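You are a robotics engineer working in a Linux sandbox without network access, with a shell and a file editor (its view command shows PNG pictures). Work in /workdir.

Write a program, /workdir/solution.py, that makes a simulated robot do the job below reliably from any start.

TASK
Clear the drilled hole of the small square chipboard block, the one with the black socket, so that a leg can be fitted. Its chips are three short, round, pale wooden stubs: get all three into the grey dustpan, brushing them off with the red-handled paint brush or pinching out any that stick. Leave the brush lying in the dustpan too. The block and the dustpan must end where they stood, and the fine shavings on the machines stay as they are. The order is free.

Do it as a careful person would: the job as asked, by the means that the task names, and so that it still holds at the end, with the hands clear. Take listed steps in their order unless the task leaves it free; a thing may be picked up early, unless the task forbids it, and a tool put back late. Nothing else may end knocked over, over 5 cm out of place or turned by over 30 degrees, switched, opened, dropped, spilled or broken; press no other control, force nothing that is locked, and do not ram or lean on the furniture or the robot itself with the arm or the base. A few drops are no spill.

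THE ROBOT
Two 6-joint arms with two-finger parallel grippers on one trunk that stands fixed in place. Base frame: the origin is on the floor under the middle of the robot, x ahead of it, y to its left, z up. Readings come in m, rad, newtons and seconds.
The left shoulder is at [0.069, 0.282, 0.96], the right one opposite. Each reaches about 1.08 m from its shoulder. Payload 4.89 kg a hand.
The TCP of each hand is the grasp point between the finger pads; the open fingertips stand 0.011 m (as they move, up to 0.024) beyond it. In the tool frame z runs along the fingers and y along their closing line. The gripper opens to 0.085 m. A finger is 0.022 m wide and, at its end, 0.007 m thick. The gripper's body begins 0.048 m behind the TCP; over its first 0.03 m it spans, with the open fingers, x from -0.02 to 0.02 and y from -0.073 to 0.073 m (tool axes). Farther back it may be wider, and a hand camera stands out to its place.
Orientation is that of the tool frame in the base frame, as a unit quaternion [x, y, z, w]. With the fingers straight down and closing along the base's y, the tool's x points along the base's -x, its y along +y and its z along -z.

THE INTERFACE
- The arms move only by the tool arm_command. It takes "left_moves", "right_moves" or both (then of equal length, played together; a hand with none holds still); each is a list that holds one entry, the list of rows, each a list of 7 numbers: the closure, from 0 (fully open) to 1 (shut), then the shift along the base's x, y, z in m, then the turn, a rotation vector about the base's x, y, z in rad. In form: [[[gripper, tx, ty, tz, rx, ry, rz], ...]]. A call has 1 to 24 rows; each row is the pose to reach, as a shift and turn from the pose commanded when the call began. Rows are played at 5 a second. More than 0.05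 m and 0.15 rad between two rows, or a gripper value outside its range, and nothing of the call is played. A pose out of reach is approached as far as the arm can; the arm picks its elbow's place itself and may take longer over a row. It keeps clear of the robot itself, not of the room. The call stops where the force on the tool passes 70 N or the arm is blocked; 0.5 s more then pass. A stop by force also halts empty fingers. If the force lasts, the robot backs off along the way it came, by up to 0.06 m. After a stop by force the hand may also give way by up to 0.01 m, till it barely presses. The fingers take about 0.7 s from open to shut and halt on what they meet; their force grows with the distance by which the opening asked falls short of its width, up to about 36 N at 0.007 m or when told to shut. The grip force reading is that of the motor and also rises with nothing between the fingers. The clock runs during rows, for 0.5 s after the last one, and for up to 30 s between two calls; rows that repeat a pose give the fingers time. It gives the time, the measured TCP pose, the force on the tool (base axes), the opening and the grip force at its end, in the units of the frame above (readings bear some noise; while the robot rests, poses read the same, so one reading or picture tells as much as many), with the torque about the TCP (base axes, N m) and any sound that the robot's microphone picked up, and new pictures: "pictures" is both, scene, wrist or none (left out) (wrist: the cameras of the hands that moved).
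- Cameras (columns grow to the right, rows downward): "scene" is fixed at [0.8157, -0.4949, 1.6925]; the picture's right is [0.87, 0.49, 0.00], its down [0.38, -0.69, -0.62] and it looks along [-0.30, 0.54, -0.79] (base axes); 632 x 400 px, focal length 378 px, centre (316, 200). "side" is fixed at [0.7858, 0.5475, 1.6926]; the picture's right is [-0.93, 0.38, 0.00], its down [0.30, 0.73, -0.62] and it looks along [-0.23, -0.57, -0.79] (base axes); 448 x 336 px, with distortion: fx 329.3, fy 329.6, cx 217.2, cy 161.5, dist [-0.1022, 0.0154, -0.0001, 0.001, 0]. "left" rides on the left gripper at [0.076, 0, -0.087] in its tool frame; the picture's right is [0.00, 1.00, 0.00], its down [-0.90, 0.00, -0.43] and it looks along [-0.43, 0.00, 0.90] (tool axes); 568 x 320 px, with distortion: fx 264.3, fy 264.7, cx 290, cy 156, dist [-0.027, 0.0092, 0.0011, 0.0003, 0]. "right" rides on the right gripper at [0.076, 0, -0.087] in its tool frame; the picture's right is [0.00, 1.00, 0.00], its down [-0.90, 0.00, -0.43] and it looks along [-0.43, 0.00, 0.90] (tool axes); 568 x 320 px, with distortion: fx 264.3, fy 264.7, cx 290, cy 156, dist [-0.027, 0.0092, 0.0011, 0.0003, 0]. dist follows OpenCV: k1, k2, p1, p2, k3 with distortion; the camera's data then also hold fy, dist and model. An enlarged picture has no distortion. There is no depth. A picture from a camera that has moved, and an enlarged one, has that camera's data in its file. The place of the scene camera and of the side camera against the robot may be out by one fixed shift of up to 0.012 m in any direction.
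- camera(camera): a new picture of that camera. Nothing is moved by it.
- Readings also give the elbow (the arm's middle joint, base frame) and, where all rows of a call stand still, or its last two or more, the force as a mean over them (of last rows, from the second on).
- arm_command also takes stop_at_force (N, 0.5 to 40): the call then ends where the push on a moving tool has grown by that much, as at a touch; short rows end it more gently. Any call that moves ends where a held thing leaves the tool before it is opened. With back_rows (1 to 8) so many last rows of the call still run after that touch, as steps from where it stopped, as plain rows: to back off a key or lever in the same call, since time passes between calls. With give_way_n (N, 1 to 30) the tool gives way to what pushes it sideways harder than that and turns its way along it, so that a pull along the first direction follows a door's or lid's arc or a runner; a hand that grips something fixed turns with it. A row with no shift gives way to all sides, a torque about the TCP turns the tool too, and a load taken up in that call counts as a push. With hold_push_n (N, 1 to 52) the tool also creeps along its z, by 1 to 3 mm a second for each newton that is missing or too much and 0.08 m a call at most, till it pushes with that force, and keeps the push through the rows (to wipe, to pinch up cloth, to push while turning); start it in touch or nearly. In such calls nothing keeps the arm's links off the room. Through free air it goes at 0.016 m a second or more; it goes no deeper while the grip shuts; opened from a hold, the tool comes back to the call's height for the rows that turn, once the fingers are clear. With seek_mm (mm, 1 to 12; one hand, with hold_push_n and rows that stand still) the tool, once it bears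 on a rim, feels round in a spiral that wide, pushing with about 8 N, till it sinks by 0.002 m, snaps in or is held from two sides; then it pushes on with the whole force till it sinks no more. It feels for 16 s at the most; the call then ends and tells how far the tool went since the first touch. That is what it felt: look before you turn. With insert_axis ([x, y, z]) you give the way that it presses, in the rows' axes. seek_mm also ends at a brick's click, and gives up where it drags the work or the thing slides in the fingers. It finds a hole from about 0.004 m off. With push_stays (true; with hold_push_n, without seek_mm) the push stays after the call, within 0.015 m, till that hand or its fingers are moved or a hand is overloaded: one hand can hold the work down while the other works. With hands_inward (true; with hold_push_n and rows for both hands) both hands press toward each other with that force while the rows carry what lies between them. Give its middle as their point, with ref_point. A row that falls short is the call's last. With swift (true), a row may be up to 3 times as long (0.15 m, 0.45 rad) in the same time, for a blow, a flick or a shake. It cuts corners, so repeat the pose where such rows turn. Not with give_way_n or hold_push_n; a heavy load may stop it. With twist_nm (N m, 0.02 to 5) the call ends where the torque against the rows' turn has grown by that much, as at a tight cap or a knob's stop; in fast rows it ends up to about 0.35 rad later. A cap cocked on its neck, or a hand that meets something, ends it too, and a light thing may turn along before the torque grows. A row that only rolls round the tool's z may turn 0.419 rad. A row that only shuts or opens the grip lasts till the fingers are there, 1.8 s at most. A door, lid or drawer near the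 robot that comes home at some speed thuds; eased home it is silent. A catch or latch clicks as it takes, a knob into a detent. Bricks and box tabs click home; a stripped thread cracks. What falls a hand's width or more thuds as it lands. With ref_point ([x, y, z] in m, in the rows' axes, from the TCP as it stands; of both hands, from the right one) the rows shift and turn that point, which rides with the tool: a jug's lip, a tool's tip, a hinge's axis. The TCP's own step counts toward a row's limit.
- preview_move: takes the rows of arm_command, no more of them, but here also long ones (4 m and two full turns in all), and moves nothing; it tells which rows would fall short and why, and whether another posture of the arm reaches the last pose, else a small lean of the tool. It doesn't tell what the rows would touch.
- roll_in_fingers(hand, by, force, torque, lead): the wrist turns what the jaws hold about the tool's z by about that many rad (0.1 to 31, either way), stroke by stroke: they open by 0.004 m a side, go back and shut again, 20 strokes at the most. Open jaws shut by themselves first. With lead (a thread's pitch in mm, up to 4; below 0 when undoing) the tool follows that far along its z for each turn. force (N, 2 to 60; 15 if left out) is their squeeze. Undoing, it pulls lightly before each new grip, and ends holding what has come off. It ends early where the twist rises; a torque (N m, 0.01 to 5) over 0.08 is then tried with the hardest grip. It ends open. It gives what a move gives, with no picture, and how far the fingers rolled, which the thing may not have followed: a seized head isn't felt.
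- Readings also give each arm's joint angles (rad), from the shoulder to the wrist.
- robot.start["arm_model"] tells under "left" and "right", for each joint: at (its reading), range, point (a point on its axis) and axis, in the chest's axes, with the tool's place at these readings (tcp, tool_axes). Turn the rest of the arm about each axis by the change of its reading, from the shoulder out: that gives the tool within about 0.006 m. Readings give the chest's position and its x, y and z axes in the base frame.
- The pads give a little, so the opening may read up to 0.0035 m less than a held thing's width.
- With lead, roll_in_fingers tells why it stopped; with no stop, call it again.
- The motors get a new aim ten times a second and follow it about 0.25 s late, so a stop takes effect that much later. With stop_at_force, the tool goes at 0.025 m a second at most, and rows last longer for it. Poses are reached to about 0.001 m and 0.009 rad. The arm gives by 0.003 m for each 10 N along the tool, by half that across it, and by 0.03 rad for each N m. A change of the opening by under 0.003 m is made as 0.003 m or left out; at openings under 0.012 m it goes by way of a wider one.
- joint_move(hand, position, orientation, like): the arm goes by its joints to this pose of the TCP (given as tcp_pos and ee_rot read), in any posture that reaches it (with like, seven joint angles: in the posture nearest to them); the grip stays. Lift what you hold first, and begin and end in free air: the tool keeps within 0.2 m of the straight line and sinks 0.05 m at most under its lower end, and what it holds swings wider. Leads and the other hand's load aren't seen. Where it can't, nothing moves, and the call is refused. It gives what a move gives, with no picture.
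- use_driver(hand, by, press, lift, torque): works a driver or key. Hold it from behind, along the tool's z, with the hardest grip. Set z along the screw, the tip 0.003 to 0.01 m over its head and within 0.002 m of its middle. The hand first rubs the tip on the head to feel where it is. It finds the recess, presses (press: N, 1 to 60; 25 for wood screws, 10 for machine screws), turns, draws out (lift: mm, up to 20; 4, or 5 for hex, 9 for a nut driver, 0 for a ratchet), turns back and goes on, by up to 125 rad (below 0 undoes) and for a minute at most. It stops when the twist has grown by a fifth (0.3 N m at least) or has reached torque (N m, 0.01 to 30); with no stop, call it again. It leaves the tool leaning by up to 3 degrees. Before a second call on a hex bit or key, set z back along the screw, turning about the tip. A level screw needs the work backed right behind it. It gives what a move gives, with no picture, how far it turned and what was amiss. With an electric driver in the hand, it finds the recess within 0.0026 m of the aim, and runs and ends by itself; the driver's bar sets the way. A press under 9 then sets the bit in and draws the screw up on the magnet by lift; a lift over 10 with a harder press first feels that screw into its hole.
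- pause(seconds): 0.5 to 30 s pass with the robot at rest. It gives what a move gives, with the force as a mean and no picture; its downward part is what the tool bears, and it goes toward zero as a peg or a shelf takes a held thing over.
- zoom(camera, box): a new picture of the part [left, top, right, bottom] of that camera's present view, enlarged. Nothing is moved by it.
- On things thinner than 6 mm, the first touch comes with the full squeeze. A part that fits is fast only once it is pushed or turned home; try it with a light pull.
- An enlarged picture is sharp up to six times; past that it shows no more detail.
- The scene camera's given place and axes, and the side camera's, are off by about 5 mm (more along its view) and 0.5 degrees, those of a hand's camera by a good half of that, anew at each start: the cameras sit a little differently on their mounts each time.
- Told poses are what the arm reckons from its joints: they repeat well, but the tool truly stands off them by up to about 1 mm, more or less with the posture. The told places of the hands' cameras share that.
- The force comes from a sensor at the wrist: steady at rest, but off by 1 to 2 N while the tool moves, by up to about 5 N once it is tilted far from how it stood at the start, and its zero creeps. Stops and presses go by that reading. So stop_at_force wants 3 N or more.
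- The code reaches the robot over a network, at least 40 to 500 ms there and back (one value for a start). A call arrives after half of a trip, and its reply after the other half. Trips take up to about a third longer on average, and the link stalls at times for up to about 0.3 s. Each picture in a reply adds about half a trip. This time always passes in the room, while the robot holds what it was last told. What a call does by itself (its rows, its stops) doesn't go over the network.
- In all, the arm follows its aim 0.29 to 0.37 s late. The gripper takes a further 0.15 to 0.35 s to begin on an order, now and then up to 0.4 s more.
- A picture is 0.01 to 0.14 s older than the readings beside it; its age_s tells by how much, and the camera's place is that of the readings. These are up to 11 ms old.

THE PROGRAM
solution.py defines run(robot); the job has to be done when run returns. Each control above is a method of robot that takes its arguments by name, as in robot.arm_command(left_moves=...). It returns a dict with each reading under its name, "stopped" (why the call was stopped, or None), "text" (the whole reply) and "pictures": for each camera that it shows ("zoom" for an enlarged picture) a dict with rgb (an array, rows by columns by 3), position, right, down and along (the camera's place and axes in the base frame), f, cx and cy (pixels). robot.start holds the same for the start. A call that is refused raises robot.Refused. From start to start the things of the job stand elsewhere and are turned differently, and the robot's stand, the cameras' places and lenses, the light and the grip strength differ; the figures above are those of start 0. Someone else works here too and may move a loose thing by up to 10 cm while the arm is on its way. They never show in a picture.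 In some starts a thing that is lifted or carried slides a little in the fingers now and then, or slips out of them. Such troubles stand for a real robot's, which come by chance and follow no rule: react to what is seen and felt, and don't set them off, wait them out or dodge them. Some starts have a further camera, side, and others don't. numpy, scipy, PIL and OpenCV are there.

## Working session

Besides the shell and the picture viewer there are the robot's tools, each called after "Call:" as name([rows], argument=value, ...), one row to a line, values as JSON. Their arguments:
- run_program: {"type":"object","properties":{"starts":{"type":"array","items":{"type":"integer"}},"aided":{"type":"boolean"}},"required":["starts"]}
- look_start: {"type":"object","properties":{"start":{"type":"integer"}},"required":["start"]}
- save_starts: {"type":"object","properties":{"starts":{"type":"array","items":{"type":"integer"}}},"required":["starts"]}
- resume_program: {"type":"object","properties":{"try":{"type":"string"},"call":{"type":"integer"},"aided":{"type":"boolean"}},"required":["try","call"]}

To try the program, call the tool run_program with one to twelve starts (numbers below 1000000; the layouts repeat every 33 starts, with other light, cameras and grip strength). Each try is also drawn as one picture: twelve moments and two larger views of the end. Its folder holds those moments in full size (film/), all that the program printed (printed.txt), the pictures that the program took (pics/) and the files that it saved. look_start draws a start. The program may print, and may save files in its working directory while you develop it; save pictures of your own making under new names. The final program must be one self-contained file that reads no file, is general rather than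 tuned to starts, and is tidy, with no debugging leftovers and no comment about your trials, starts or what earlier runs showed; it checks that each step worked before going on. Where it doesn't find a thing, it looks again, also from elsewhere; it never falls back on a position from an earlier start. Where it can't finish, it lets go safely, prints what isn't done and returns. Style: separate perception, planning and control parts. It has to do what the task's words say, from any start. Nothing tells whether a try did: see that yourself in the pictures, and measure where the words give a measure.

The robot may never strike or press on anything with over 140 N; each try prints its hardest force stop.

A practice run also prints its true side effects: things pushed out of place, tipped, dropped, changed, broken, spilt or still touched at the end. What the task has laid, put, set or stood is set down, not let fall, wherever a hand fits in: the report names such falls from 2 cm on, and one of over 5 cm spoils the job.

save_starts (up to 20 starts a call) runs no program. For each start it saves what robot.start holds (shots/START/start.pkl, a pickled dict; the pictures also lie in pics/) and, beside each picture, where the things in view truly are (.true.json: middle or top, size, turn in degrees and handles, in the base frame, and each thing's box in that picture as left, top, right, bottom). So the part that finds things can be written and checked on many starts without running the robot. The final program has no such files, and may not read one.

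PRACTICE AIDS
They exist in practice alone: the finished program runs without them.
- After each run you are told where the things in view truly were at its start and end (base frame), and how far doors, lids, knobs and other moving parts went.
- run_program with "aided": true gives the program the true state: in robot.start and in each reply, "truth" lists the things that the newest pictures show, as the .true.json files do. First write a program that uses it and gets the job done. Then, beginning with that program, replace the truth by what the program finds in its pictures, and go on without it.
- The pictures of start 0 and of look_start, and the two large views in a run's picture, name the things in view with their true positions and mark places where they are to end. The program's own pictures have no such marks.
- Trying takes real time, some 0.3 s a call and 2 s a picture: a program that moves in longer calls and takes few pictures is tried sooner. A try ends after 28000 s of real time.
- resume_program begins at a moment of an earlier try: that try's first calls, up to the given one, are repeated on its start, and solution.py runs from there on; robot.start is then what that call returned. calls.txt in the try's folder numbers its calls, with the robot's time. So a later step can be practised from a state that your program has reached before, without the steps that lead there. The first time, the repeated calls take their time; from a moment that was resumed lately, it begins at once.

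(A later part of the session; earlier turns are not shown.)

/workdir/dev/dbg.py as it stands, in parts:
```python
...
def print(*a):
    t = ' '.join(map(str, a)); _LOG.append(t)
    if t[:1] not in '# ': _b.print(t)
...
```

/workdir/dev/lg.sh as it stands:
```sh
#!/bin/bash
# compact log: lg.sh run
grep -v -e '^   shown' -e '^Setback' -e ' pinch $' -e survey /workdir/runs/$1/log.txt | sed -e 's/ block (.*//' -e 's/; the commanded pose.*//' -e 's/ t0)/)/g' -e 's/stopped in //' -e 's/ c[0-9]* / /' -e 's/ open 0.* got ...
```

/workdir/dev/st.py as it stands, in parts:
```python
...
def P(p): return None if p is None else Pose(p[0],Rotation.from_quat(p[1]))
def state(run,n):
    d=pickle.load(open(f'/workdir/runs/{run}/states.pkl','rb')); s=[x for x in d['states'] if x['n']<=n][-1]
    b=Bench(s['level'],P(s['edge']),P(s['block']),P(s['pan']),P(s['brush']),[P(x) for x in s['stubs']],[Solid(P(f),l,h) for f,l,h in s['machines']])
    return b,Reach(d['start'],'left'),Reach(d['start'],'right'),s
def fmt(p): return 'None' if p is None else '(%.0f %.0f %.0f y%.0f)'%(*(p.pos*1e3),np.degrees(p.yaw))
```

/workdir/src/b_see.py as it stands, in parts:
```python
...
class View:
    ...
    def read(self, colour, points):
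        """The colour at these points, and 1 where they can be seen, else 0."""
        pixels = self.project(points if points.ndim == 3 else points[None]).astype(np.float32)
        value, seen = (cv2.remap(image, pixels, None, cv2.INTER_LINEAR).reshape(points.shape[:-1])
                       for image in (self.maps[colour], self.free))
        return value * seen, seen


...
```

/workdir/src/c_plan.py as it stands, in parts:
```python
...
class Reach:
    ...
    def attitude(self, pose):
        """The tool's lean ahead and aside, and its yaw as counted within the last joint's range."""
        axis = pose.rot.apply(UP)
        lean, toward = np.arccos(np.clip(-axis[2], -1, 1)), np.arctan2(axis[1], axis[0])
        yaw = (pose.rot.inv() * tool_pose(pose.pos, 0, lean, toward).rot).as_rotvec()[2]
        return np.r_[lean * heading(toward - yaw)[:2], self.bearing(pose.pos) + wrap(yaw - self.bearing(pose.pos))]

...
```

Call:
run_program(starts=[2,27,14,7,17,10,13,31,5,3,23,8], aided=true)

```text
start 2: the program ran to its end; ended at 297 s after 129 calls; force stops 0; side effects: none; picture: runs/028_start2/film.png
truly, at the start (base frame, m): wooden dowel middle [0.82, 0.247, 0.939], turned -90.0 degrees; dustpan top [0.77, -0.063, 0.905], turned -90.0 degrees; wooden dowel middle [0.82, 0.207, 0.923], turned -90.0 degrees; wooden dowel middle [0.78, 0.247, 0.923], turned -90.0 degrees; oil brush middle [1.006, -0.272, 0.908], turned 165.0 degrees; leg socket middle [0.82, 0.247, 0.925], slid to 0.0 (shut 0.0, open 0.012); leg block middle [0.82, 0.247, 0.909], turned -90.0 degrees; dustpan middle [0.77, -0.025, 0.932], turned -90.0 degrees; pine filler strip middle [0.715, -0.473, 0.909], turned -93.0 degrees
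truly, at the end (base frame, m): wooden dowel middle [0.738, -0.031, 0.908], turned -144.0 degrees; dustpan top [0.769, -0.064, 0.905], turned -90.0 degrees; wooden dowel middle [0.698, -0.062, 0.909], turned 136.0 degrees; wooden dowel middle [0.75, -0.053, 0.909], turned 91.0 degrees; oil brush middle [0.767, -0.093, 0.913], turned -140.0 degrees; pine filler strip middle [0.715, -0.473, 0.909], turned -93.0 degrees
truly, parts that move: leg socket slides from 0 (shut) to 12 (open) mm: 0 at the start, 0 to 0 on the way, 0 at the end; hinge borer switch turns from 0 (shut) to 50 (open) degrees: -0 at the start, -0 to -0 on the way, -0 at the end; arbor press ram slides from 0 (shut) to 68 (open) mm: -0 at the start, -0 to -0 on the way, -0 at the end; cup bit turns from 0 (shut) to 360 (open) degrees: 0 at the start, 0 to 0 on the way, 0 at the end; arbor press lever turns from 0 (shut) to 70 (open) degrees: -0 at the start, -0 to -0 on the way, -0 at the end; sanding disc turns from 0 (shut) to 360 (open) degrees: 0 at the start, 0 to 0 on the way, 0 at the end; disc sander switch turns from 0 (shut) to 50 (open) degrees: -0 at the start, -0 to -0 on the way, -0 at the end
The stubs and the brush lie in the dustpan.

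start 27: the program ran to its end; ended at 279 s after 128 calls; force stops 0; side effects: none; picture: runs/028_start27/film.png
truly, at the start (base frame, m): wooden dowel middle [0.72, 0.238, 0.939], turned -90.0 degrees; dustpan top [0.67, -0.072, 0.905], turned -90.0 degrees; wooden dowel middle [0.72, 0.198, 0.923], turned -90.0 degrees; wooden dowel middle [0.68, 0.238, 0.923], turned -90.0 degrees; oil brush middle [0.748, -0.329, 0.908], turned -175.0 degrees; leg socket middle [0.72, 0.238, 0.925], slid to 0.0 (shut 0.0, open 0.012); leg block middle [0.72, 0.238, 0.909], turned -90.0 degrees; dustpan middle [0.67, -0.034, 0.932], turned -90.0 degrees
truly, at the end (base frame, m): wooden dowel middle [0.617, -0.057, 0.909], turned -90.0 degrees; dustpan top [0.671, -0.072, 0.905], turned -90.0 degrees; wooden dowel middle [0.727, -0.11, 0.909], turned 48.0 degrees; wooden dowel middle [0.654, -0.014, 0.908], turned 105.0 degrees; oil brush middle [0.668, -0.098, 0.912], turned -139.0 degrees; pine filler strip middle [0.615, -0.482, 0.909], turned -93.0 degrees
truly, parts that move: leg socket slides from 0 (shut) to 12 (open) mm: 0 at the start, 0 to 0 on the way, 0 at the end; hinge borer switch turns from 0 (shut) to 50 (open) degrees: -0 at the start, -0 to -0 on the way, -0 at the end; arbor press ram slides from 0 (shut) to 68 (open) mm: -0 at the start, -0 to -0 on the way, -0 at the end; cup bit turns from 0 (shut) to 360 (open) degrees: 0 at the start, 0 to 0 on the way, 0 at the end; arbor press lever turns from 0 (shut) to 70 (open) degrees: -0 at the start, -0 to -0 on the way, -0 at the end; sanding disc turns from 0 (shut) to 360 (open) degrees: 0 at the start, 0 to 0 on the way, 0 at the end; disc sander switch turns from 0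 (shut) to 50 (open) degrees: -0 at the start, -0 to -0 on the way, -0 at the end
The stubs and the brush lie in the dustpan.

start 14: the program ran to its end; ended at 345 s after 128 calls; force stops 0; side effects: none; picture: runs/028_start14/film.png
truly, at the start (base frame, m): wooden dowel middle [0.82, 0.299, 0.939], turned -90.0 degrees; dustpan top [0.77, -0.011, 0.905], turned -90.0 degrees; wooden dowel middle [0.82, 0.259, 0.923], turned -90.0 degrees; wooden dowel middle [0.78, 0.299, 0.923], turned -90.0 degrees; oil brush middle [0.898, -0.252, 0.908], turned 33.0 degrees; dustpan middle [0.77, 0.027, 0.932], turned -90.0 degrees; pine filler strip middle [0.715, -0.421, 0.909], turned -93.0 degrees
truly, at the end (base frame, m): wooden dowel middle [0.701, 0.024, 0.908], turned 83.0 degrees; dustpan top [0.769, -0.013, 0.905], turned -90.0 degrees; wooden dowel middle [0.767, 0.02, 0.908], turned 90.0 degrees; wooden dowel middle [0.724, -0.026, 0.909], turned 60.0 degrees; oil brush middle [0.765, -0.04, 0.912], turned -139.0 degrees; pine filler strip middle [0.715, -0.421, 0.909], turned -93.0 degrees
truly, parts that move: leg socket slides from 0 (shut) to 12 (open) mm: 0 at the start, 0 to 0 on the way, 0 at the end; hinge borer switch turns from 0 (shut) to 50 (open) degrees: -0 at the start, -0 to -0 on the way, -0 at the end; cup bit turns from 0 (shut) to 360 (open) degrees: 0 at the start, 0 to 0 on the way, 0 at the end; arbor press ram slides from 0 (shut) to 68 (open) mm: -0 at the start, -0 to -0 on the way, -0 at the end; sanding disc turns from 0 (shut) to 360 (open) degrees: 0 at the start, 0 to 0 on the way, 0 at the end; arbor press lever turns from 0 (shut) to 70 (open) degrees: -0 at the start, -0 to -0 on the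 way, -0 at the end
The stubs and the brush lie in the dustpan.

start 7: the program ran to its end; ended at 323 s after 128 calls; force stops 0; side effects: none; picture: runs/028_start7/film.png
truly, at the start (base frame, m): wooden dowel middle [0.77, 0.304, 0.939], turned -90.0 degrees; dustpan top [0.72, -0.006, 0.905], turned -90.0 degrees; wooden dowel middle [0.77, 0.264, 0.923], turned -90.0 degrees; wooden dowel middle [0.73, 0.304, 0.923], turned -90.0 degrees; oil brush middle [0.829, -0.226, 0.908], turned 22.0 degrees; leg socket middle [0.77, 0.304, 0.925], slid to 0.0 (shut 0.0, open 0.012); leg block middle [0.77, 0.304, 0.909], turned -90.0 degrees; dustpan middle [0.72, 0.032, 0.932], turned -90.0 degrees
truly, at the end (base frame, m): wooden dowel middle [0.711, 0.03, 0.908], turned 154.0 degrees; dustpan top [0.721, -0.008, 0.905], turned -90.0 degrees; wooden dowel middle [0.648, -0.006, 0.909], turned 47.0 degrees; wooden dowel middle [0.702, 0.006, 0.909], turned 64.0 degrees; oil brush middle [0.722, -0.034, 0.912], turned -139.0 degrees
truly, parts that move: leg socket slides from 0 (shut) to 12 (open) mm: 0 at the start, 0 to 0 on the way, 0 at the end; hinge borer switch turns from 0 (shut) to 50 (open) degrees: -0 at the start, -0 to -0 on the way, -0 at the end; arbor press ram slides from 0 (shut) to 68 (open) mm: -0 at the start, -0 to -0 on the way, -0 at the end; sanding disc turns from 0 (shut) to 360 (open) degrees: 0 at the start, 0 to 0 on the way, 0 at the end; arbor press lever turns from 0 (shut) to 70 (open) degrees: -0 at the start, -0 to -0 on the way, -0 at the end; disc sander switch turns from 0 (shut) to 50 (open) degrees: -0 at the start, -0 to -0 on the way, -0 at the end
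The stubs and the brush lie in the dustpan.

start 17: the program ran to its end; ended at 317 s after 126 calls; force stops 0; side effects: none; picture: runs/028_start17/film.png
truly, at the start (base frame, m): wooden dowel middle [0.77, 0.35, 0.939], turned -90.0 degrees; dustpan top [0.72, 0.04, 0.905], turned -90.0 degrees; wooden dowel middle [0.77, 0.31, 0.923], turned -90.0 degrees; wooden dowel middle [0.73, 0.35, 0.923], turned -90.0 degrees; oil brush middle [0.885, -0.263, 0.908], turned 2.0 degrees; dustpan middle [0.72, 0.078, 0.932], turned -90.0 degrees; pine filler strip middle [0.665, -0.37, 0.909], turned -93.0 degrees; leg socket middle [0.77, 0.35, 0.925], slid to 0.0 (shut 0.0, open 0.012); leg block middle [0.77, 0.35, 0.909], turned -90.0 degrees; arbor press ram middle [0.98, -0.05, 1.102], slid to -0.0 (shut 0.0, open 0.068); arbor press lever middle [0.961, -0.104, 1.315], turned to -0.0 degrees (shut 0.0, open 70.0)
truly, at the end (base frame, m): wooden dowel middle [0.641, 0.077, 0.908], turned 17.0 degrees; dustpan top [0.722, 0.037, 0.905], turned -90.0 degrees; wooden dowel middle [0.748, 0.071, 0.908], turned 90.0 degrees; wooden dowel middle [0.713, 0.047, 0.909], turned 140.0 degrees; oil brush middle [0.719, -0.009, 0.913], turned -35.0 degrees; pine filler strip middle [0.665, -0.37, 0.909], turned -93.0 degrees
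truly, parts that move: leg socket slides from 0 (shut) to 12 (open) mm: 0 at the start, 0 to 0 on the way, 0 at the end; arbor press ram slides from 0 (shut) to 68 (open) mm: -0 at the start, -0 to -0 on the way, -0 at the end; arbor press lever turns from 0 (shut) to 70 (open) degrees: -0 at the start, -0 to -0 on the way, -0 at the end; hinge borer switch turns from 0 (shut) to 50 (open) degrees: -0 at the start, -0 to -0 on the way, -0 at the end; hinge borer lever turns from 0 (shut) to 45 (open) degrees: -0 at the start, -0 to -0 on the way, -0 at the end; cup bit turns from 0 (shut) to 360 (open) degrees: 0 at the start, 0 to 0 on the way, 0 at the end; hinge borer head slides from 0 (shut) to 75 (open) mm: -0 at the start, -0 to -0 on the way, -0 at the end; sanding disc turns from 0 (shut) to 360 (open) degrees: 0 at the start, 0 to 0 on the way, 0 at the end
The stubs and the brush lie in the dustpan.

start 10: the program ran to its end; ended at 1599 s after 601 calls; force stops 0; side effects: none; picture: runs/028_start10/film.png
truly, at the start (base frame, m): wooden dowel middle [0.82, 0.3, 0.939], turned -90.0 degrees; dustpan top [0.77, -0.01, 0.905], turned -90.0 degrees; wooden dowel middle [0.82, 0.26, 0.923], turned -90.0 degrees; wooden dowel middle [0.78, 0.3, 0.923], turned -90.0 degrees; oil brush middle [0.804, -0.266, 0.908], turned 2.0 degrees; leg socket middle [0.82, 0.3, 0.925], slid to 0.0 (shut 0.0, open 0.012); leg block middle [0.82, 0.3, 0.909], turned -90.0 degrees; dustpan middle [0.77, 0.028, 0.932], turned -90.0 degrees
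truly, at the end (base frame, m): wooden dowel middle [0.668, 0.035, 0.908], turned 52.0 degrees; dustpan top [0.769, -0.011, 0.905], turned -90.0 degrees; wooden dowel middle [0.72, -0.011, 0.909], turned 92.0 degrees; wooden dowel middle [0.77, 0.04, 0.908], turned 79.0 degrees; oil brush middle [0.77, -0.053, 0.913], turned -139.0 degrees
truly, parts that move: leg socket slides from 0 (shut) to 12 (open) mm: 0 at the start, 0 to 0 on the way, 0 at the end; hinge borer switch turns from 0 (shut) to 50 (open) degrees: -0 at the start, -0 to -0 on the way, -0 at the end; cup bit turns from 0 (shut) to 360 (open) degrees: 0 at the start, 0 to 0 on the way, 0 at the end; hinge borer head slides from 0 (shut) to 75 (open) mm: -0 at the start, -0 to -0 on the way, -0 at the end; arbor press lever turns from 0 (shut) to 70 (open) degrees: -0 at the start, -0 to -0 on the way, -0 at the end; sanding disc turns from 0 (shut) to 360 (open) degrees: 0 at the start, 0 to 0 on the way, 0 at the end; arbor press ram slides from 0 (shut) to 68 (open) mm: -0 at the start, -0 to -0 on the way, -0 at the end; disc sander switch turns from 0 (shut) to 50 (open) degrees: -0 at the start, -0 to -0 on the way, -0 at the end
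Setback: no stub can be pinched.
Setback: no stub can be pinched.
Setback: the thing is not where it was seen.
Setback: the thing is not where it was seen.
Setback: the fingers did not get a grip.
Setback: the fingers did not get a grip.
Setback: the thing is not where it was seen.
Setback: the fingers did not get a grip.
Setback: the fingers did not get a grip.
Setback: the fingers did not get a grip.
Setback: the fingers did not get a grip.
Setback: the fingers did not get a grip.
Setback: the fingers did not get a grip.
Not done: only 2 of 3 stubs are seen in the dustpan.

start 13: the program ran to its end; ended at 472 s after 198 calls; force stops 1, the hardest at 79 N; side effects: none; picture: runs/028_start13/film.png
truly, at the start (base frame, m): wooden dowel middle [0.82, 0.316, 0.939], turned -90.0 degrees; dustpan top [0.77, 0.017, 0.905], turned -98.0 degrees; wooden dowel middle [0.82, 0.276, 0.923], turned -90.0 degrees; wooden dowel middle [0.78, 0.316, 0.923], turned -90.0 degrees; oil brush middle [0.963, -0.261, 0.908], turned 172.0 degrees; leg socket middle [0.82, 0.316, 0.925], slid to 0.0 (shut 0.0, open 0.012); leg block middle [0.82, 0.316, 0.909], turned -90.0 degrees
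truly, at the end (base frame, m): wooden dowel middle [0.732, 0.019, 0.909], turned -83.0 degrees; dustpan top [0.77, 0.015, 0.905], turned -98.0 degrees; wooden dowel middle [0.774, 0.047, 0.908], turned 83.0 degrees; wooden dowel middle [0.742, -0.019, 0.909], turned 72.0 degrees; oil brush middle [0.775, -0.03, 0.913], turned 38.0 degrees
truly, parts that move: leg socket slides from 0 (shut) to 12 (open) mm: 0 at the start, 0 to 0 on the way, 0 at the end; hinge borer switch turns from 0 (shut) to 50 (open) degrees: -0 at the start, -0 to -0 on the way, -0 at the end; cup bit turns from 0 (shut) to 360 (open) degrees: 0 at the start, 0 to 0 on the way, 0 at the end; arbor press ram slides from 0 (shut) to 68 (open) mm: -0 at the start, -0 to -0 on the way, -0 at the end; hinge borer head slides from 0 (shut) to 75 (open) mm: -0 at the start, -0 to -0 on the way, -0 at the end; sanding disc turns from 0 (shut) to 360 (open) degrees: 0 at the start, 0 to 0 on the way, 0 at the end; arbor press lever turns from 0 (shut) to 70 (open) degrees: -0 at the start, -0 to -0 on the way, -0 at the end; disc sander switch turns from 0 (shut) to 50 (open) degrees: -0 at the start, -0 to -0 on the way, -0 at the end
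Setback: the thing is not where it was seen.
Setback: the right hand did not get where it was sent.
The stubs and the brush lie in the dustpan.

start 31: the program ran to its end; ended at 564 s after 230 calls; force stops 0; side effects: none; picture: runs/028_start31/film.png
truly, at the start (base frame, m): wooden dowel middle [0.77, 0.396, 0.939], turned -90.0 degrees; dustpan top [0.72, 0.086, 0.905], turned -90.0 degrees; wooden dowel middle [0.77, 0.356, 0.923], turned -90.0 degrees; wooden dowel middle [0.73, 0.396, 0.923], turned -90.0 degrees; oil brush middle [0.935, -0.21, 0.908], turned -171.0 degrees; leg socket middle [0.77, 0.396, 0.925], slid to 0.0 (shut 0.0, open 0.012); leg block middle [0.77, 0.396, 0.909], turned -90.0 degrees
truly, at the end (base frame, m): wooden dowel middle [0.654, 0.081, 0.909], turned 21.0 degrees; dustpan top [0.718, 0.08, 0.905], turned -90.0 degrees; wooden dowel middle [0.695, 0.1, 0.909], turned 135.0 degrees; wooden dowel middle [0.744, 0.102, 0.908], turned 89.0 degrees; oil brush middle [0.735, 0.041, 0.913], turned -140.0 degrees
truly, parts that move: leg socket slides from 0 (shut) to 12 (open) mm: 0 at the start, 0 to 0 on the way, 0 at the end; hinge borer lever turns from 0 (shut) to 45 (open) degrees: -0 at the start, -0 to -0 on the way, -0 at the end; hinge borer switch turns from 0 (shut) to 50 (open) degrees: -0 at the start, -0 to -0 on the way, -0 at the end; cup bit turns from 0 (shut) to 360 (open) degrees: 0 at the start, 0 to 0 on the way, 0 at the end; hinge borer head slides from 0 (shut) to 75 (open) mm: -0 at the start, -0 to -0 on the way, -0 at the end; arbor press ram slides from 0 (shut) to 68 (open) mm: -0 at the start, -0 to -0 on the way, -0 at the end; sanding disc turns from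 0 (shut) to 360 (open) degrees: 0 at the start, 0 to 0 on the way, 0 at the end; arbor press lever turns from 0 (shut) to 70 (open) degrees: -0 at the start, -0 to -0 on the way, -0 at the end
Setback: the right hand lost what it held.
Setback: the thing is not where it was seen.
The stubs and the brush lie in the dustpan.

start 5: the program ran to its end; ended at 332 s after 147 calls; force stops 0; side effects: none; picture: runs/028_start5/film.png
truly, at the start (base frame, m): wooden dowel middle [0.82, 0.32, 0.939], turned -90.0 degrees; dustpan top [0.77, 0.01, 0.905], turned -90.0 degrees; wooden dowel middle [0.82, 0.28, 0.923], turned -90.0 degrees; wooden dowel middle [0.78, 0.32, 0.923], turned -90.0 degrees; oil brush middle [0.865, -0.269, 0.908], turned -164.0 degrees; leg socket middle [0.82, 0.32, 0.925], slid to 0.0 (shut 0.0, open 0.012); leg block middle [0.82, 0.32, 0.909], turned -90.0 degrees; dustpan middle [0.77, 0.048, 0.932], turned -90.0 degrees
truly, at the end (base frame, m): wooden dowel middle [0.725, 0.023, 0.909], turned 124.0 degrees; dustpan top [0.771, 0.01, 0.905], turned -90.0 degrees; wooden dowel middle [0.827, -0.028, 0.909], turned 47.0 degrees; wooden dowel middle [0.751, 0.069, 0.908], turned 85.0 degrees; oil brush middle [0.769, -0.016, 0.912], turned -139.0 degrees
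truly, parts that move: leg socket slides from 0 (shut) to 12 (open) mm: 0 at the start, 0 to 0 on the way, 0 at the end; hinge borer switch turns from 0 (shut) to 50 (open) degrees: -0 at the start, -0 to -0 on the way, -0 at the end; cup bit turns from 0 (shut) to 360 (open) degrees: 0 at the start, 0 to 0 on the way, 0 at the end; arbor press ram slides from 0 (shut) to 68 (open) mm: -0 at the start, -0 to -0 on the way, -0 at the end; hinge borer head slides from 0 (shut) to 75 (open) mm: -0 at the start, -0 to -0 on the way, -0 at the end; sanding disc turns from 0 (shut) to 360 (open) degrees: 0 at the start, 0 to 0 on the way, 0 at the end; arbor press lever turns from 0 (shut) to 70 (open) degrees: -0 at the start, -0 to -0 on the way, -0 at the end; disc sander switch turns from 0 (shut) to 50 (open) degrees: -0 at the start, -0 to -0 on the way, -0 at the end
Setback: the thing is not where it was seen.
The stubs and the brush lie in the dustpan.

start 3: the program ran to its end; ended at 326 s after 142 calls; force stops 0; side effects: none; picture: runs/028_start3/film.png
truly, at the start (base frame, m): wooden dowel middle [0.72, 0.394, 0.939], turned -90.0 degrees; dustpan top [0.67, 0.084, 0.905], turned -90.0 degrees; wooden dowel middle [0.72, 0.354, 0.923], turned -90.0 degrees; wooden dowel middle [0.68, 0.394, 0.923], turned -90.0 degrees; oil brush middle [0.766, -0.207, 0.908], turned -16.0 degrees; dustpan middle [0.67, 0.122, 0.932], turned -90.0 degrees; leg socket middle [0.72, 0.394, 0.925], slid to 0.0 (shut 0.0, open 0.012); pine filler strip middle [0.615, -0.326, 0.909], turned -93.0 degrees; leg block middle [0.72, 0.394, 0.909], turned -90.0 degrees
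truly, at the end (base frame, m): wooden dowel middle [0.612, 0.105, 0.909], turned 112.0 degrees; dustpan top [0.671, 0.086, 0.905], turned -90.0 degrees; wooden dowel middle [0.751, 0.061, 0.909], turned 46.0 degrees; wooden dowel middle [0.637, 0.107, 0.908], turned 86.0 degrees; oil brush middle [0.672, 0.059, 0.912], turned -139.0 degrees; pine filler strip middle [0.615, -0.326, 0.909], turned -93.0 degrees; leg socket middle [0.72, 0.394, 0.925], slid to 0.0 (shut 0.0, open 0.012); leg block middle [0.72, 0.394, 0.909], turned -90.0 degrees
truly, parts that move: leg socket slides from 0 (shut) to 12 (open) mm: 0 at the start, 0 to 0 on the way, 0 at the end; hinge borer lever turns from 0 (shut) to 45 (open) degrees: -0 at the start, -0 to -0 on the way, -0 at the end; hinge borer switch turns from 0 (shut) to 50 (open) degrees: -0 at the start, -0 to -0 on the way, -0 at the end; hinge borer head slides from 0 (shut) to 75 (open) mm: -0 at the start, -0 to -0 on the way, -0 at the end; arbor press ram slides from 0 (shut) to 68 (open) mm: -0 at the start, -0 to -0 on the way, -0 at the end; sanding disc turns from 0 (shut) to 360 (open) degrees: 0 at the start, 0 to 0 on the way, 0 at the end; arbor press lever turns from 0 (shut) to 70 (open) degrees: -0 at the start, -0 to -0 on the way, -0 at the end; disc sander switch turns from 0 (shut) to 50 (open) degrees: -0 at the start, -0 to -0 on the way, -0 at the end
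Setback: the left hand lost what it held.
The stubs and the brush lie in the dustpan.

start 23: the program ran to its end; ended at 413 s after 173 calls; force stops 0; side effects: none; picture: runs/028_start23/film.png
truly, at the start (base frame, m): wooden dowel middle [0.72, 0.331, 0.939], turned -90.0 degrees; dustpan top [0.67, 0.021, 0.905], turned -90.0 degrees; wooden dowel middle [0.72, 0.291, 0.923], turned -90.0 degrees; wooden dowel middle [0.68, 0.331, 0.923], turned -90.0 degrees; oil brush middle [0.792, -0.22, 0.908], turned -165.0 degrees; dustpan middle [0.67, 0.059, 0.932], turned -90.0 degrees; leg socket middle [0.72, 0.331, 0.925], slid to 0.0 (shut 0.0, open 0.012); leg block middle [0.72, 0.331, 0.909], turned -90.0 degrees; pine filler strip middle [0.615, -0.389, 0.909], turned -93.0 degrees
truly, at the end (base frame, m): wooden dowel middle [0.582, 0.022, 0.909], turned 43.0 degrees; dustpan top [0.672, 0.021, 0.905], turned -90.0 degrees; wooden dowel middle [0.672, 0.055, 0.908], turned 90.0 degrees; wooden dowel middle [0.612, -0.01, 0.909], turned 82.0 degrees; oil brush middle [0.676, -0.003, 0.915], turned -140.0 degrees; pine filler strip middle [0.615, -0.389, 0.909], turned -93.0 degrees; leg socket middle [0.726, 0.329, 0.925], slid to 0.0 (shut 0.0, open 0.012); leg block middle [0.726, 0.329, 0.909], turned -90.0 degrees
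truly, parts that move: leg socket slides from 0 (shut) to 12 (open) mm: 0 at the start, 0 to 0 on the way, 0 at the end; hinge borer switch turns from 0 (shut) to 50 (open) degrees: -0 at the start, -0 to -0 on the way, -0 at the end; cup bit turns from 0 (shut) to 360 (open) degrees: 0 at the start, 0 to 0 on the way, 0 at the end; hinge borer head slides from 0 (shut) to 75 (open) mm: -0 at the start, -0 to -0 on the way, -0 at the end; arbor press ram slides from 0 (shut) to 68 (open) mm: -0 at the start, -0 to -0 on the way, -0 at the end; sanding disc turns from 0 (shut) to 360 (open) degrees: 0 at the start, 0 to 0 on the way, 0 at the end; disc sander switch turns from 0 (shut) to 50 (open) degrees: -0 at the start, -0 to -0 on the way, -0 at the end; arbor press lever turns from 0 (shut) to 70 (open) degrees: -0 at the start, -0 to -0 on the way, -0 at the end
Setback: the brush has shifted in the fingers.
The stubs and the brush lie in the dustpan.

start 8: the program ran to its end; ended at 282 s after 128 calls; force stops 0; side effects: none; picture: runs/028_start8/film.png
truly, at the start (base frame, m): wooden dowel middle [0.77, 0.288, 0.939], turned -90.0 degrees; dustpan top [0.72, -0.022, 0.905], turned -90.0 degrees; wooden dowel middle [0.77, 0.248, 0.923], turned -90.0 degrees; wooden dowel middle [0.73, 0.288, 0.923], turned -90.0 degrees; oil brush middle [0.708, -0.259, 0.908], turned 156.0 degrees; dustpan middle [0.72, 0.016, 0.932], turned -90.0 degrees; pine filler strip middle [0.665, -0.432, 0.909], turned -93.0 degrees; leg socket middle [0.77, 0.288, 0.925], slid to 0.0 (shut 0.0, open 0.012); leg block middle [0.77, 0.288, 0.909], turned -90.0 degrees
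truly, at the end (base frame, m): wooden dowel middle [0.664, -0.013, 0.909], turned -107.0 degrees; dustpan top [0.718, -0.019, 0.905], turned -90.0 degrees; wooden dowel middle [0.803, -0.055, 0.909], turned 41.0 degrees; wooden dowel middle [0.679, -0.011, 0.909], turned 69.0 degrees; oil brush middle [0.732, -0.053, 0.913], turned -131.0 degrees; pine filler strip middle [0.665, -0.432, 0.909], turned -93.0 degrees
truly, parts that move: leg socket slides from 0 (shut) to 12 (open) mm: 0 at the start, 0 to 0 on the way, 0 at the end; hinge borer switch turns from 0 (shut) to 50 (open) degrees: -0 at the start, -0 to -0 on the way, -0 at the end; arbor press ram slides from 0 (shut) to 68 (open) mm: -0 at the start, -0 to -0 on the way, -0 at the end; cup bit turns from 0 (shut) to 360 (open) degrees: 0 at the start, 0 to 0 on the way, 0 at the end; sanding disc turns from 0 (shut) to 360 (open) degrees: 0 at the start, 0 to 0 on the way, 0 at the end; arbor press lever turns from 0 (shut) to 70 (open) degrees: -0 at the start, -0 to -0 on the way, -0 at the end; disc sander switch turns from 0 (shut) to 50 (open) degrees: -0 at the start, -0 to -0 on the way, -0 at the end
The stubs and the brush lie in the dustpan.
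```

```bash
cd /workdir; for s in 10; do echo == $s; dev/lg.sh 028_start$s 230 | head -60; done
```

```text
== 10
#28 t62 take right at [-35.   0.  26.] got 0.0240
#32 t70 put (745 -17 960 y-45 p180)
#42 t89 inspect pan (769 27 900 y91) T(770 28 932 y-90) brush (770 -44 905 y-45) T(772 -43 913 y-45 t2)
      (819 300 939 y92)(778 298 923 y91)(819 258 923 y92) T(820 300 939 y-90)(820 260 923 y-90)(780 300 923 y-90)
#47 t106 take left at [72.  0. 45.] got 0.0216
#61 t140 inspect pan (786 60 900 y-89) T(787 63 932 y90) brush (791 132 905 y134) T(791 134 913 y133 t2)
      (818 259 923 y92)(818 301 939 y91)(777 300 923 y92) T(820 300 939 y-90)(820 260 923 y-90)(780 300 923 y-90)
#66 t156 take left at [29. -0. 25.] got 0.0516
#68 t162 tip_error err -2.1
#70 t168 tip_error err -3.0
#75 t184 put (810 152 960 y-149 p-160)
#75 t184 sweep 
#85 t204 inspect pan (787 61 900 y-89) T(787 63 932 y90) brush (785 136 905 y31) T(786 137 913 y31 t4)
      (818 259 923 y91)(786 49 910 y79)(890 54 910 y52) T(889 54 908 y-129 t134)(820 260 923 y-90)(786 50 908 y-101 t134)
#94 t229 take left at [ 0.  0. 20.] got 0.0096
#98 t237 put (837 96 960 y-89 p180)
#107 t254 inspect pan (787 60 900 y-89) T(787 63 932 y90) brush (786 136 905 y31) T(786 138 913 y31 t4)
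      (786 49 910 y79)(837 97 910 y91)(890 54 910 y52) T(889 54 908 y-129 t134)(837 100 909 y-90)(786 50 908 y-101 t134)
#117 make_room FAILED no stub can be pinched
#117 pinch FAILED no stub can be pinched
#127 t308 inspect pan (787 60 900 y-89) T(787 63 932 y90) brush (786 136 905 y31) T(786 138 913 y31 t4)
      (786 49 910 y79)(837 97 910 y91)(890 54 910 y51) T(889 54 908 y-129 t134)(837 100 909 y-90)(786 50 908 y-101 t134)
#136 make_room FAILED no stub can be pinched
#136 pinch FAILED no stub can be pinched
#146 t356 inspect pan (787 61 900 y-89) T(787 63 932 y90) brush (786 136 905 y31) T(786 138 913 y31 t4)
      (837 97 910 y91)(786 49 910 y79)(890 54 910 y53) T(889 54 908 y-129 t134)(837 100 909 y-90)(786 50 908 y-101 t134)
#151 t374 take left at [72.  0. 45.] got 0.0216
#187 t485 inspect pan (769 25 900 y91) T(770 25 932 y-90) brush (768 -48 905 y-150) T(769 -48 912 y-151 t3)
      (719 -14 910 y93)(767 38 910 y81) T(668 33 908 y52 t134)(722 -13 909 y92)(771 38 908 y80 t134)
#193 t509 take left at [-35.   0.  26.] got 0.0248
#198 t523 put (744 -75 960 y41 p180)
#198 t523 make_room 
#229 t614 inspect pan (770 25 900 y91) T(770 25 932 y-90) brush (770 -52 905 y42) T(771 -52 913 y41 t2)
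      (719 -15 910 y93)(767 38 910 y81) T(668 33 908 y52 t134)(722 -13 909 y92)(771 38 908 y80 t134)
#234 t633 take left at [-75.   0.  25.] got 0.0308
#240 t645 put (713 6 960 y-39 p180)
#240 t645 make_room 
#249 t661 inspect pan (770 25 900 y91) T(770 25 932 y-90) brush (772 -42 905 y-38) T(771 -41 917 y-39 t4)
      (767 38 910 y81)(718 -23 910 y109)(656 -166 910 y90) T(668 33 908 y52 t134)(722 -13 909 y92 t1)(771 38 908 y80 t134)
#256 take FAILED the thing is not where it was seen
#256 pinch FAILED the thing is not where it was seen
#266 t700 inspect pan (771 25 900 y91) T(770 25 932 y-90) brush (772 -42 905 y-38) T(771 -41 917 y-39 t4)
      (767 36 910 y81)(718 -24 910 y109)(656 -174 910 y93) T(668 33 908 y52 t134)(722 -13 909 y92 t1)(771 38 908 y80 t134)
#273 take FAILED the thing is not where it was seen
#273 pinch FAILED the thing is not where it was seen
#283 t739 inspect pan (770 25 900 y91) T(770 25 932 y-90) brush (771 -42 905 y-38) T(771 -41 917 y-39 t4)
      (767 37 910 y81)(715 -19 910 y117)(656 -173 910 y90) T(668 33 908 y52 t134)(722 -13 909 y92 t1)(771 38 908 y80 t134)
#292 take FAILED the fingers did not get a grip
    widths [0.026, 0.0, 0.026] short by -0.3
#292 pinch FAILED the fingers did not get a grip
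    widths [0.026, 0.0, 0.026] short by -0.3
#302 t784 inspect pan (770 25 900 y91) T(770 25 932 y-90) brush (772 -42 905 y-38) T(771 -41 917 y-39 t4)
      (766 36 914 y90 p-24)(718 -26 910 y109)(655 -174 910 y98) T(668 33 908 y52 t134)(722 -13 909 y92 t1)(771 38 908 y80 t134)
#311 take FAILED the fingers did not get a grip
    widths [0.0264, 0.0, 0.026] short by 0.1
#311 pinch FAILED the fingers did not get a grip
    widths [0.0264, 0.0, 0.026] short by 0.1
#321 t828 inspect pan (770 25 900 y91) T(770 25 932 y-90) brush (771 -42 905 y-38) T(771 -41 917 y-39 t4)
      (767 38 910 y82)(716 -26 918 y63 p67)(655 -166 910 y91) T(668 33 908 y52 t134)(722 -13 909 y92 t1)(771 38 908 y80 t134)
#328 take FAILED the thing is not where it was seen
```

```bash
cd /workdir; for s in 13 23 31; do echo == $s; dev/lg.sh 028_start$s 200 | grep -v '^      (' ; done
```

```text
== 13
#26 take FAILED the thing is not where it was seen
   STOP 29 row 3 (right hand): the force on the tool passed its limit at 79 N (the readings are from after the
#29 inspect FAILED the right hand did not get where it was sent
    time: 56.8 left_tcp_pos: [0.4059, 0.4233, 1.1598] left_ee_rot: [-0.002, 1.0, -0.001, 0.0] left_ft_force: [0.6, -0.6, -0.2] left_moment: [0.08, 0.08, 0.0] left_width: 0.0852 left_gripper_force: 0.0
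#33 t67 take right at [-22.   0.  26.] got 0.0231
#37 t74 put (784 -0 962 y37 p135)
#46 t91 inspect pan (774 56 901 y82) T(775 55 932 y-98) brush (763 -16 906 y-143) T(763 -16 913 y-143 t5)
#51 t106 take left at [72.  0. 45.] got 0.0219
#65 t138 inspect pan (754 80 901 y-89) T(756 82 932 y90) brush (764 153 906 y40) T(765 153 913 y40 t4)
#70 t155 take left at [29. -0. 25.] got 0.0512
#72 t160 tip_error err -1.3
#74 t166 tip_error err -6.6
#82 t183 put (776 164 961 y-139 p-160)
#82 t183 sweep 
#114 t265 inspect pan (755 79 901 y-90) T(756 82 932 y90) brush (755 146 906 y38) T(755 149 920 y41 t7)
#123 t288 take left at [ 0.  0. 20.] got 0.0095
#127 t296 put (755 84 961 y90 p180)
#158 t372 inspect pan (755 79 901 y-89) T(756 82 932 y90) brush (754 145 906 y39) T(755 149 920 y41 t7)
#164 t393 take left at [-62.   0.  26.] got 0.0308
#169 t404 put (801 208 962 y41 p135)
#169 t404 make_room 
#178 t416 inspect pan (755 80 901 y-90) T(756 82 932 y90) brush (752 163 906 y-137) T(752 164 918 y-137 t6)
#183 t432 take left at [72.  0. 45.] got 0.0219
#197 t464 inspect pan (775 53 901 y82) T(775 53 932 y-98) brush (774 -31 906 y39) T(775 -30 913 y38 t2)
The stubs and the brush lie in the dustpan.
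== 23
#28 t61 take right at [-35.   0.  26.] got 0.0241
#32 t70 put (697 17 961 y-135 p180)
#42 t89 inspect pan (670 60 900 y90) T(670 59 932 y-90) brush (670 -10 905 y-135) T(670 -9 913 y-135 t4)
#47 t104 take left at [72.  0. 45.] got 0.0218
#61 t135 inspect pan (657 94 900 y-90) T(657 97 932 y90) brush (666 163 905 y40) T(666 164 912 y40 t4)
#66 t153 take left at [29. -0. 25.] got 0.0513
#68 t159 tip_error err -4.4
#70 tip_error FAILED the brush has shifted in the fingers
    widths [0.0853, 0.0653, 0.0513] short by -0.1
#70 sweep FAILED the brush has shifted in the fingers
    widths [0.0853, 0.0653, 0.0513] short by -0.1
#75 t173 put (688 181 961 y-140 p-160)
#86 t192 inspect pan (657 94 900 y-90) T(657 97 932 y90) brush (667 164 905 y39) T(667 165 913 y40 t4)
#91 t210 take left at [29. -0. 25.] got 0.0513
#93 t215 tip_error err -1.7
#100 t230 put (679 179 961 y-140 p-160)
#100 t230 sweep 
#131 t305 inspect pan (657 94 900 y-90) T(657 97 932 y90) brush (658 160 905 y37) T(656 163 916 y39 t12)
#140 t330 take left at [ 0.  0. 20.] got 0.0095
#144 t338 put (657 99 961 y90 p180)
#153 t351 inspect pan (656 94 900 y-90) T(657 97 932 y90) brush (658 161 905 y37) T(656 163 916 y39 t12)
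#158 t368 take left at [72.  0. 45.] got 0.0218
#172 t404 inspect pan (671 61 900 y90) T(672 59 932 y-90) brush (677 -4 905 y-140) T(676 -3 915 y-140 t8)
The stubs and the brush lie in the dustpan.
== 31
#28 t61 take right at [-30.   0.  28.] got 0.0240
   STOP 29 row 4 (right hand): the held thing left the tool
#29 put FAILED the right hand lost what it held
#46 t98 inspect pan (719 125 899 y90) T(720 124 932 y-90) brush (923 -196 899 y-170) T(927 -199 908 y-172)
#50 take FAILED the thing is not where it was seen
#67 t154 inspect pan (720 125 899 y90) T(720 124 932 y-90) brush (987 -190 899 y-173) T(986 -191 908 y-172)
#73 t174 take right at [41.  0. 25.] got 0.0509
#77 t182 put (691 26 959 y45 p165)
#86 t200 inspect pan (719 125 899 y90) T(720 124 932 y-90) brush (718 54 904 y-135) T(719 54 913 y-135 t4)
#91 t215 take left at [72.  0. 45.] got 0.0221
#105 t245 inspect pan (735 160 899 y-90) T(736 162 932 y90) brush (744 230 904 y40) T(745 230 913 y40 t4)
#110 t263 take left at [29. -0. 25.] got 0.0512
#112 t268 tip_error err -3.9
#114 t274 tip_error err -5.2
#119 t288 put (728 267 960 y-40 p-160)
#119 t288 sweep 
#149 t362 inspect pan (735 160 899 y-90) T(736 162 932 y90) brush (750 247 904 y141) T(750 248 918 y140 t3)
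#158 t389 take left at [ 0.  0. 20.] got 0.0096
#162 t396 put (760 180 960 y135 p180)
#192 t469 inspect pan (735 161 899 y-90) T(736 162 932 y90) brush (751 247 904 y142) T(751 248 918 y142 t3)
#197 t485 take left at [37.  0. 23.] got 0.0509
#201 t494 put (749 261 957 y40 p180)
#201 t494 make_room 
#210 t507 inspect pan (736 160 899 y-90) T(736 162 932 y90) brush (721 238 904 y40) T(722 238 913 y40 t5)
#215 t523 take left at [72.  0. 45.] got 0.0216
#229 t556 inspect pan (717 120 899 y90) T(718 118 932 y-90) brush (734 41 904 y-140) T(735 41 913 y-140 t5)
The stubs and the brush lie in the dustpan.
```

```bash
cd /workdir; cat dev/st.py dev/rp.py; sed -n 24,34p runs/028_start13/calls.txt | cut -c1-260; head -8 runs/028_start13/log.txt | cut -c1-300; ls runs/028_start13/pics | head -20
```

```text
import pickle,sys,time
exec(''.join(open('/workdir/src/'+f).read() for f in('a_base.py','b_see.py','c_plan.py')))
def P(p): return None if p is None else Pose(p[0],Rotation.from_quat(p[1]))
def state(run,n):
    d=pickle.load(open(f'/workdir/runs/{run}/states.pkl','rb')); s=[x for x in d['states'] if x['n']<=n][-1]
    b=Bench(s['level'],P(s['edge']),P(s['block']),P(s['pan']),P(s['brush']),[P(x) for x in s['stubs']],[Solid(P(f),l,h) for f,l,h in s['machines']])
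    return b,Reach(d['start'],'left'),Reach(d['start'],'right'),s
def fmt(p): return 'None' if p is None else '(%.0f %.0f %.0f y%.0f)'%(*(p.pos*1e3),np.degrees(p.yaw))
import pickle,json,glob,sys,time,os
exec(''.join(open('/workdir/src/'+f).read() for f in('a_base.py','b_see.py','c_plan.py')))
def campose(j): return Pose(np.array(j['position']),Rotation.from_matrix(np.array([j['right'],j['down'],j['along']]).T))
CAM=Pose(HAND_CAMERA,Rotation.from_matrix(np.array([[0,1,0],[-0.902,0,-0.431],[-0.431,0,0.902]]).T))
def load(run,name,opening=0.085,mount=np.zeros(6)):
    f=f'/workdir/runs/{run}/pics/{name}'; j=json.load(open(f+'.json')); j['rgb']=cv2.imread(f+'.png')[:,:,::-1]
    return View(j,campose(j)*CAM.inverse(),opening,mount)
def fmt(p): return 'None' if p is None else '(%.0f %.0f %.0f y%.1f p%.0f)'%(*(p.pos*1e3),np.degrees(p.yaw),np.degrees(p.pitch))
24 49.4 s arm_command
25 52.8 s arm_command
26 52.9 s camera
27 53.8 s arm_command
28 55.5 s arm_command
29 56.8 s arm_command
30 60.4 s arm_command
31 63.4 s arm_command
32 65.6 s arm_command
33 67.1 s arm_command
34 70.8 s arm_command
#16 t28 c9 survey_left [ 0.   2.4  0.4 -1.9 -0.6 -0.4]level 0.9007 block (821 316 901 y180) T(820 316 909 y-90 t0) stubs (819 315 940 y91) (819 273 924 y92) (778 314 924 y89) edge (671 298 901 y1) mach 5
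#23 t41 c2 survey_right brush (967 -263 901 y172) T(963 -261 908 y172 t0) pan (776 56 901 y82) mach (719 444 901 y1) (898 -50 901 y1) (824 -477 901 y1)
   shown 0.07 of 1.00
#26 take FAILED the thing is not where it was seen
Setback: the thing is not where it was seen.
   STOP 29 stopped in row 3 (right hand): the force on the tool passed its limit at 79 N (the readings are from after the
#29 inspect FAILED the right hand did not get where it was sent
    time: 56.8 left_tcp_pos: [0.4059, 0.4233, 1.1598] left_ee_rot: [-0.002, 1.0, -0.001, 0.0] left_ft_force: [0.6, -0.6, -0.2] left_moment: [0.08, 0.08, 0.0] left_width: 0.0852 left_gripper_force: 0.0 left_joint angles: [-0.408, -0.412, 0.0, 1.848, 1.436, 1.569, -0.407] left_elbow: [-0.0928, 0.346, 
000_left.json
000_left.png
000_right.json
000_right.png
000_scene.json
000_scene.png
000_side.json
000_side.png
002_left.json
002_left.png
005_left.json
005_left.png
007_left.json
007_left.png
010_left.json
010_left.png
012_left.json
012_left.png
024_right.json
024_right.png
```

```bash
cd /workdir; ls runs/028_start13/pics | grep png | sed -n 9,16p; ls runs/028_start13/film; cat dev/mont.py; python3 - <<'E'
exec(open('dev/st.py').read())
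for n in (23,26,29,33):
    b,L,R,s=state('028_start13',n)
    print(s['n'],s['name'],'right',fmt(P(s['right'])),np.round(R.attitude(P(s['right'])),2),'brush',fmt(b.brush),s['truth'].get('brush'))
E
```

```text
012_left.png
024_right.png
027_right.png
029_right.png
033_right.png
051_left.png
054_left.png
056_left.png
00_0s.png
01_25s.png
02_49s.png
03_78s.png
04_104s.png
05_130s.png
06_164s.png
07_207s.png
08_265s.png
09_332s.png
10_393s.png
11_472s.png
import sys,cv2,numpy as np
out=sys.argv[1]; cols=int(sys.argv[2]); W=int(sys.argv[3]); fs=sys.argv[4:]
ims=[]
for f in fs:
    im=cv2.imread(f); h=int(round(im.shape[0]*W/im.shape[1])); im=cv2.resize(im,(W,h),interpolation=cv2.INTER_AREA if W<im.shape[1] else cv2.INTER_CUBIC)
    cv2.putText(im,'/'.join(x for x in f.split('/')[1:] if x not in('pics','film'))[:-4],(3,14),0,0.45,(0,255,255),1); ims.append(im)
rows=[]
for i in range(0,len(ims),cols):
    r=ims[i:i+cols]; H=max(x.shape[0] for x in r)
    r=[np.pad(x,((0,H-x.shape[0]),(0,0),(0,0))) for x in r]
    r+= [np.zeros((H,W,3),np.uint8)]*(cols-len(r))
    rows.append(np.hstack(r))
cv2.imwrite(out,np.vstack(rows))
23 survey_right right (767 -286 1227 y-0) [-0.  0. -0.] brush (967 -263 901 y172) [{'name': 'oil brush', 'centre': [0.963, -0.261, 0.908], 'size': [0.22, 0.051, 0.017], 'yaw': 172.0, 'tilt': 0, 'foot_top_z': [0.9, 0.917], 'handles': [[1.027, -0.27, 0.908]]}]
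26 take FAILED right (919 -255 956 y-8) [ 0.78 -0.   -0.14] brush (967 -263 901 y172) [{'name': 'oil brush', 'centre': [0.963, -0.261, 0.908], 'size': [0.22, 0.051, 0.017], 'yaw': 172.0, 'tilt': 0, 'foot_top_z': [0.9, 0.917], 'handles': [[1.027, -0.27, 0.908]]}]
29 inspect FAILED right (917 -253 1003 y-10) [ 0.77  0.11 -0.21] brush (967 -263 901 y172) [{'name': 'oil brush', 'centre': [0.963, -0.261, 0.908], 'size': [0.22, 0.051, 0.017], 'yaw': 172.0, 'tilt': 0, 'foot_top_z': [0.9, 0.917], 'handles': [[1.027, -0.27, 0.908]]}]
33 take right (989 -266 926 y-8) [ 0.79  0.   -0.14] brush (967 -263 901 y172) [{'name': 'oil brush', 'centre': [0.963, -0.262, 0.908], 'size': [0.22, 0.051, 0.017], 'yaw': 172.0, 'tilt': 1, 'foot_top_z': [0.9, 0.917], 'handles': [[1.026, -0.271, 0.908]]}]
```

```bash
cd /workdir; python3 dev/mont.py /tmp/m.png 2 640 runs/028_start13/pics/029_right.png runs/028_start13/pics/033_right.png runs/028_start13/film/02_49s.png runs/028_start13/film/03_78s.png; ls runs/028_start13/pics/ | grep -c png
```

```text
64
```

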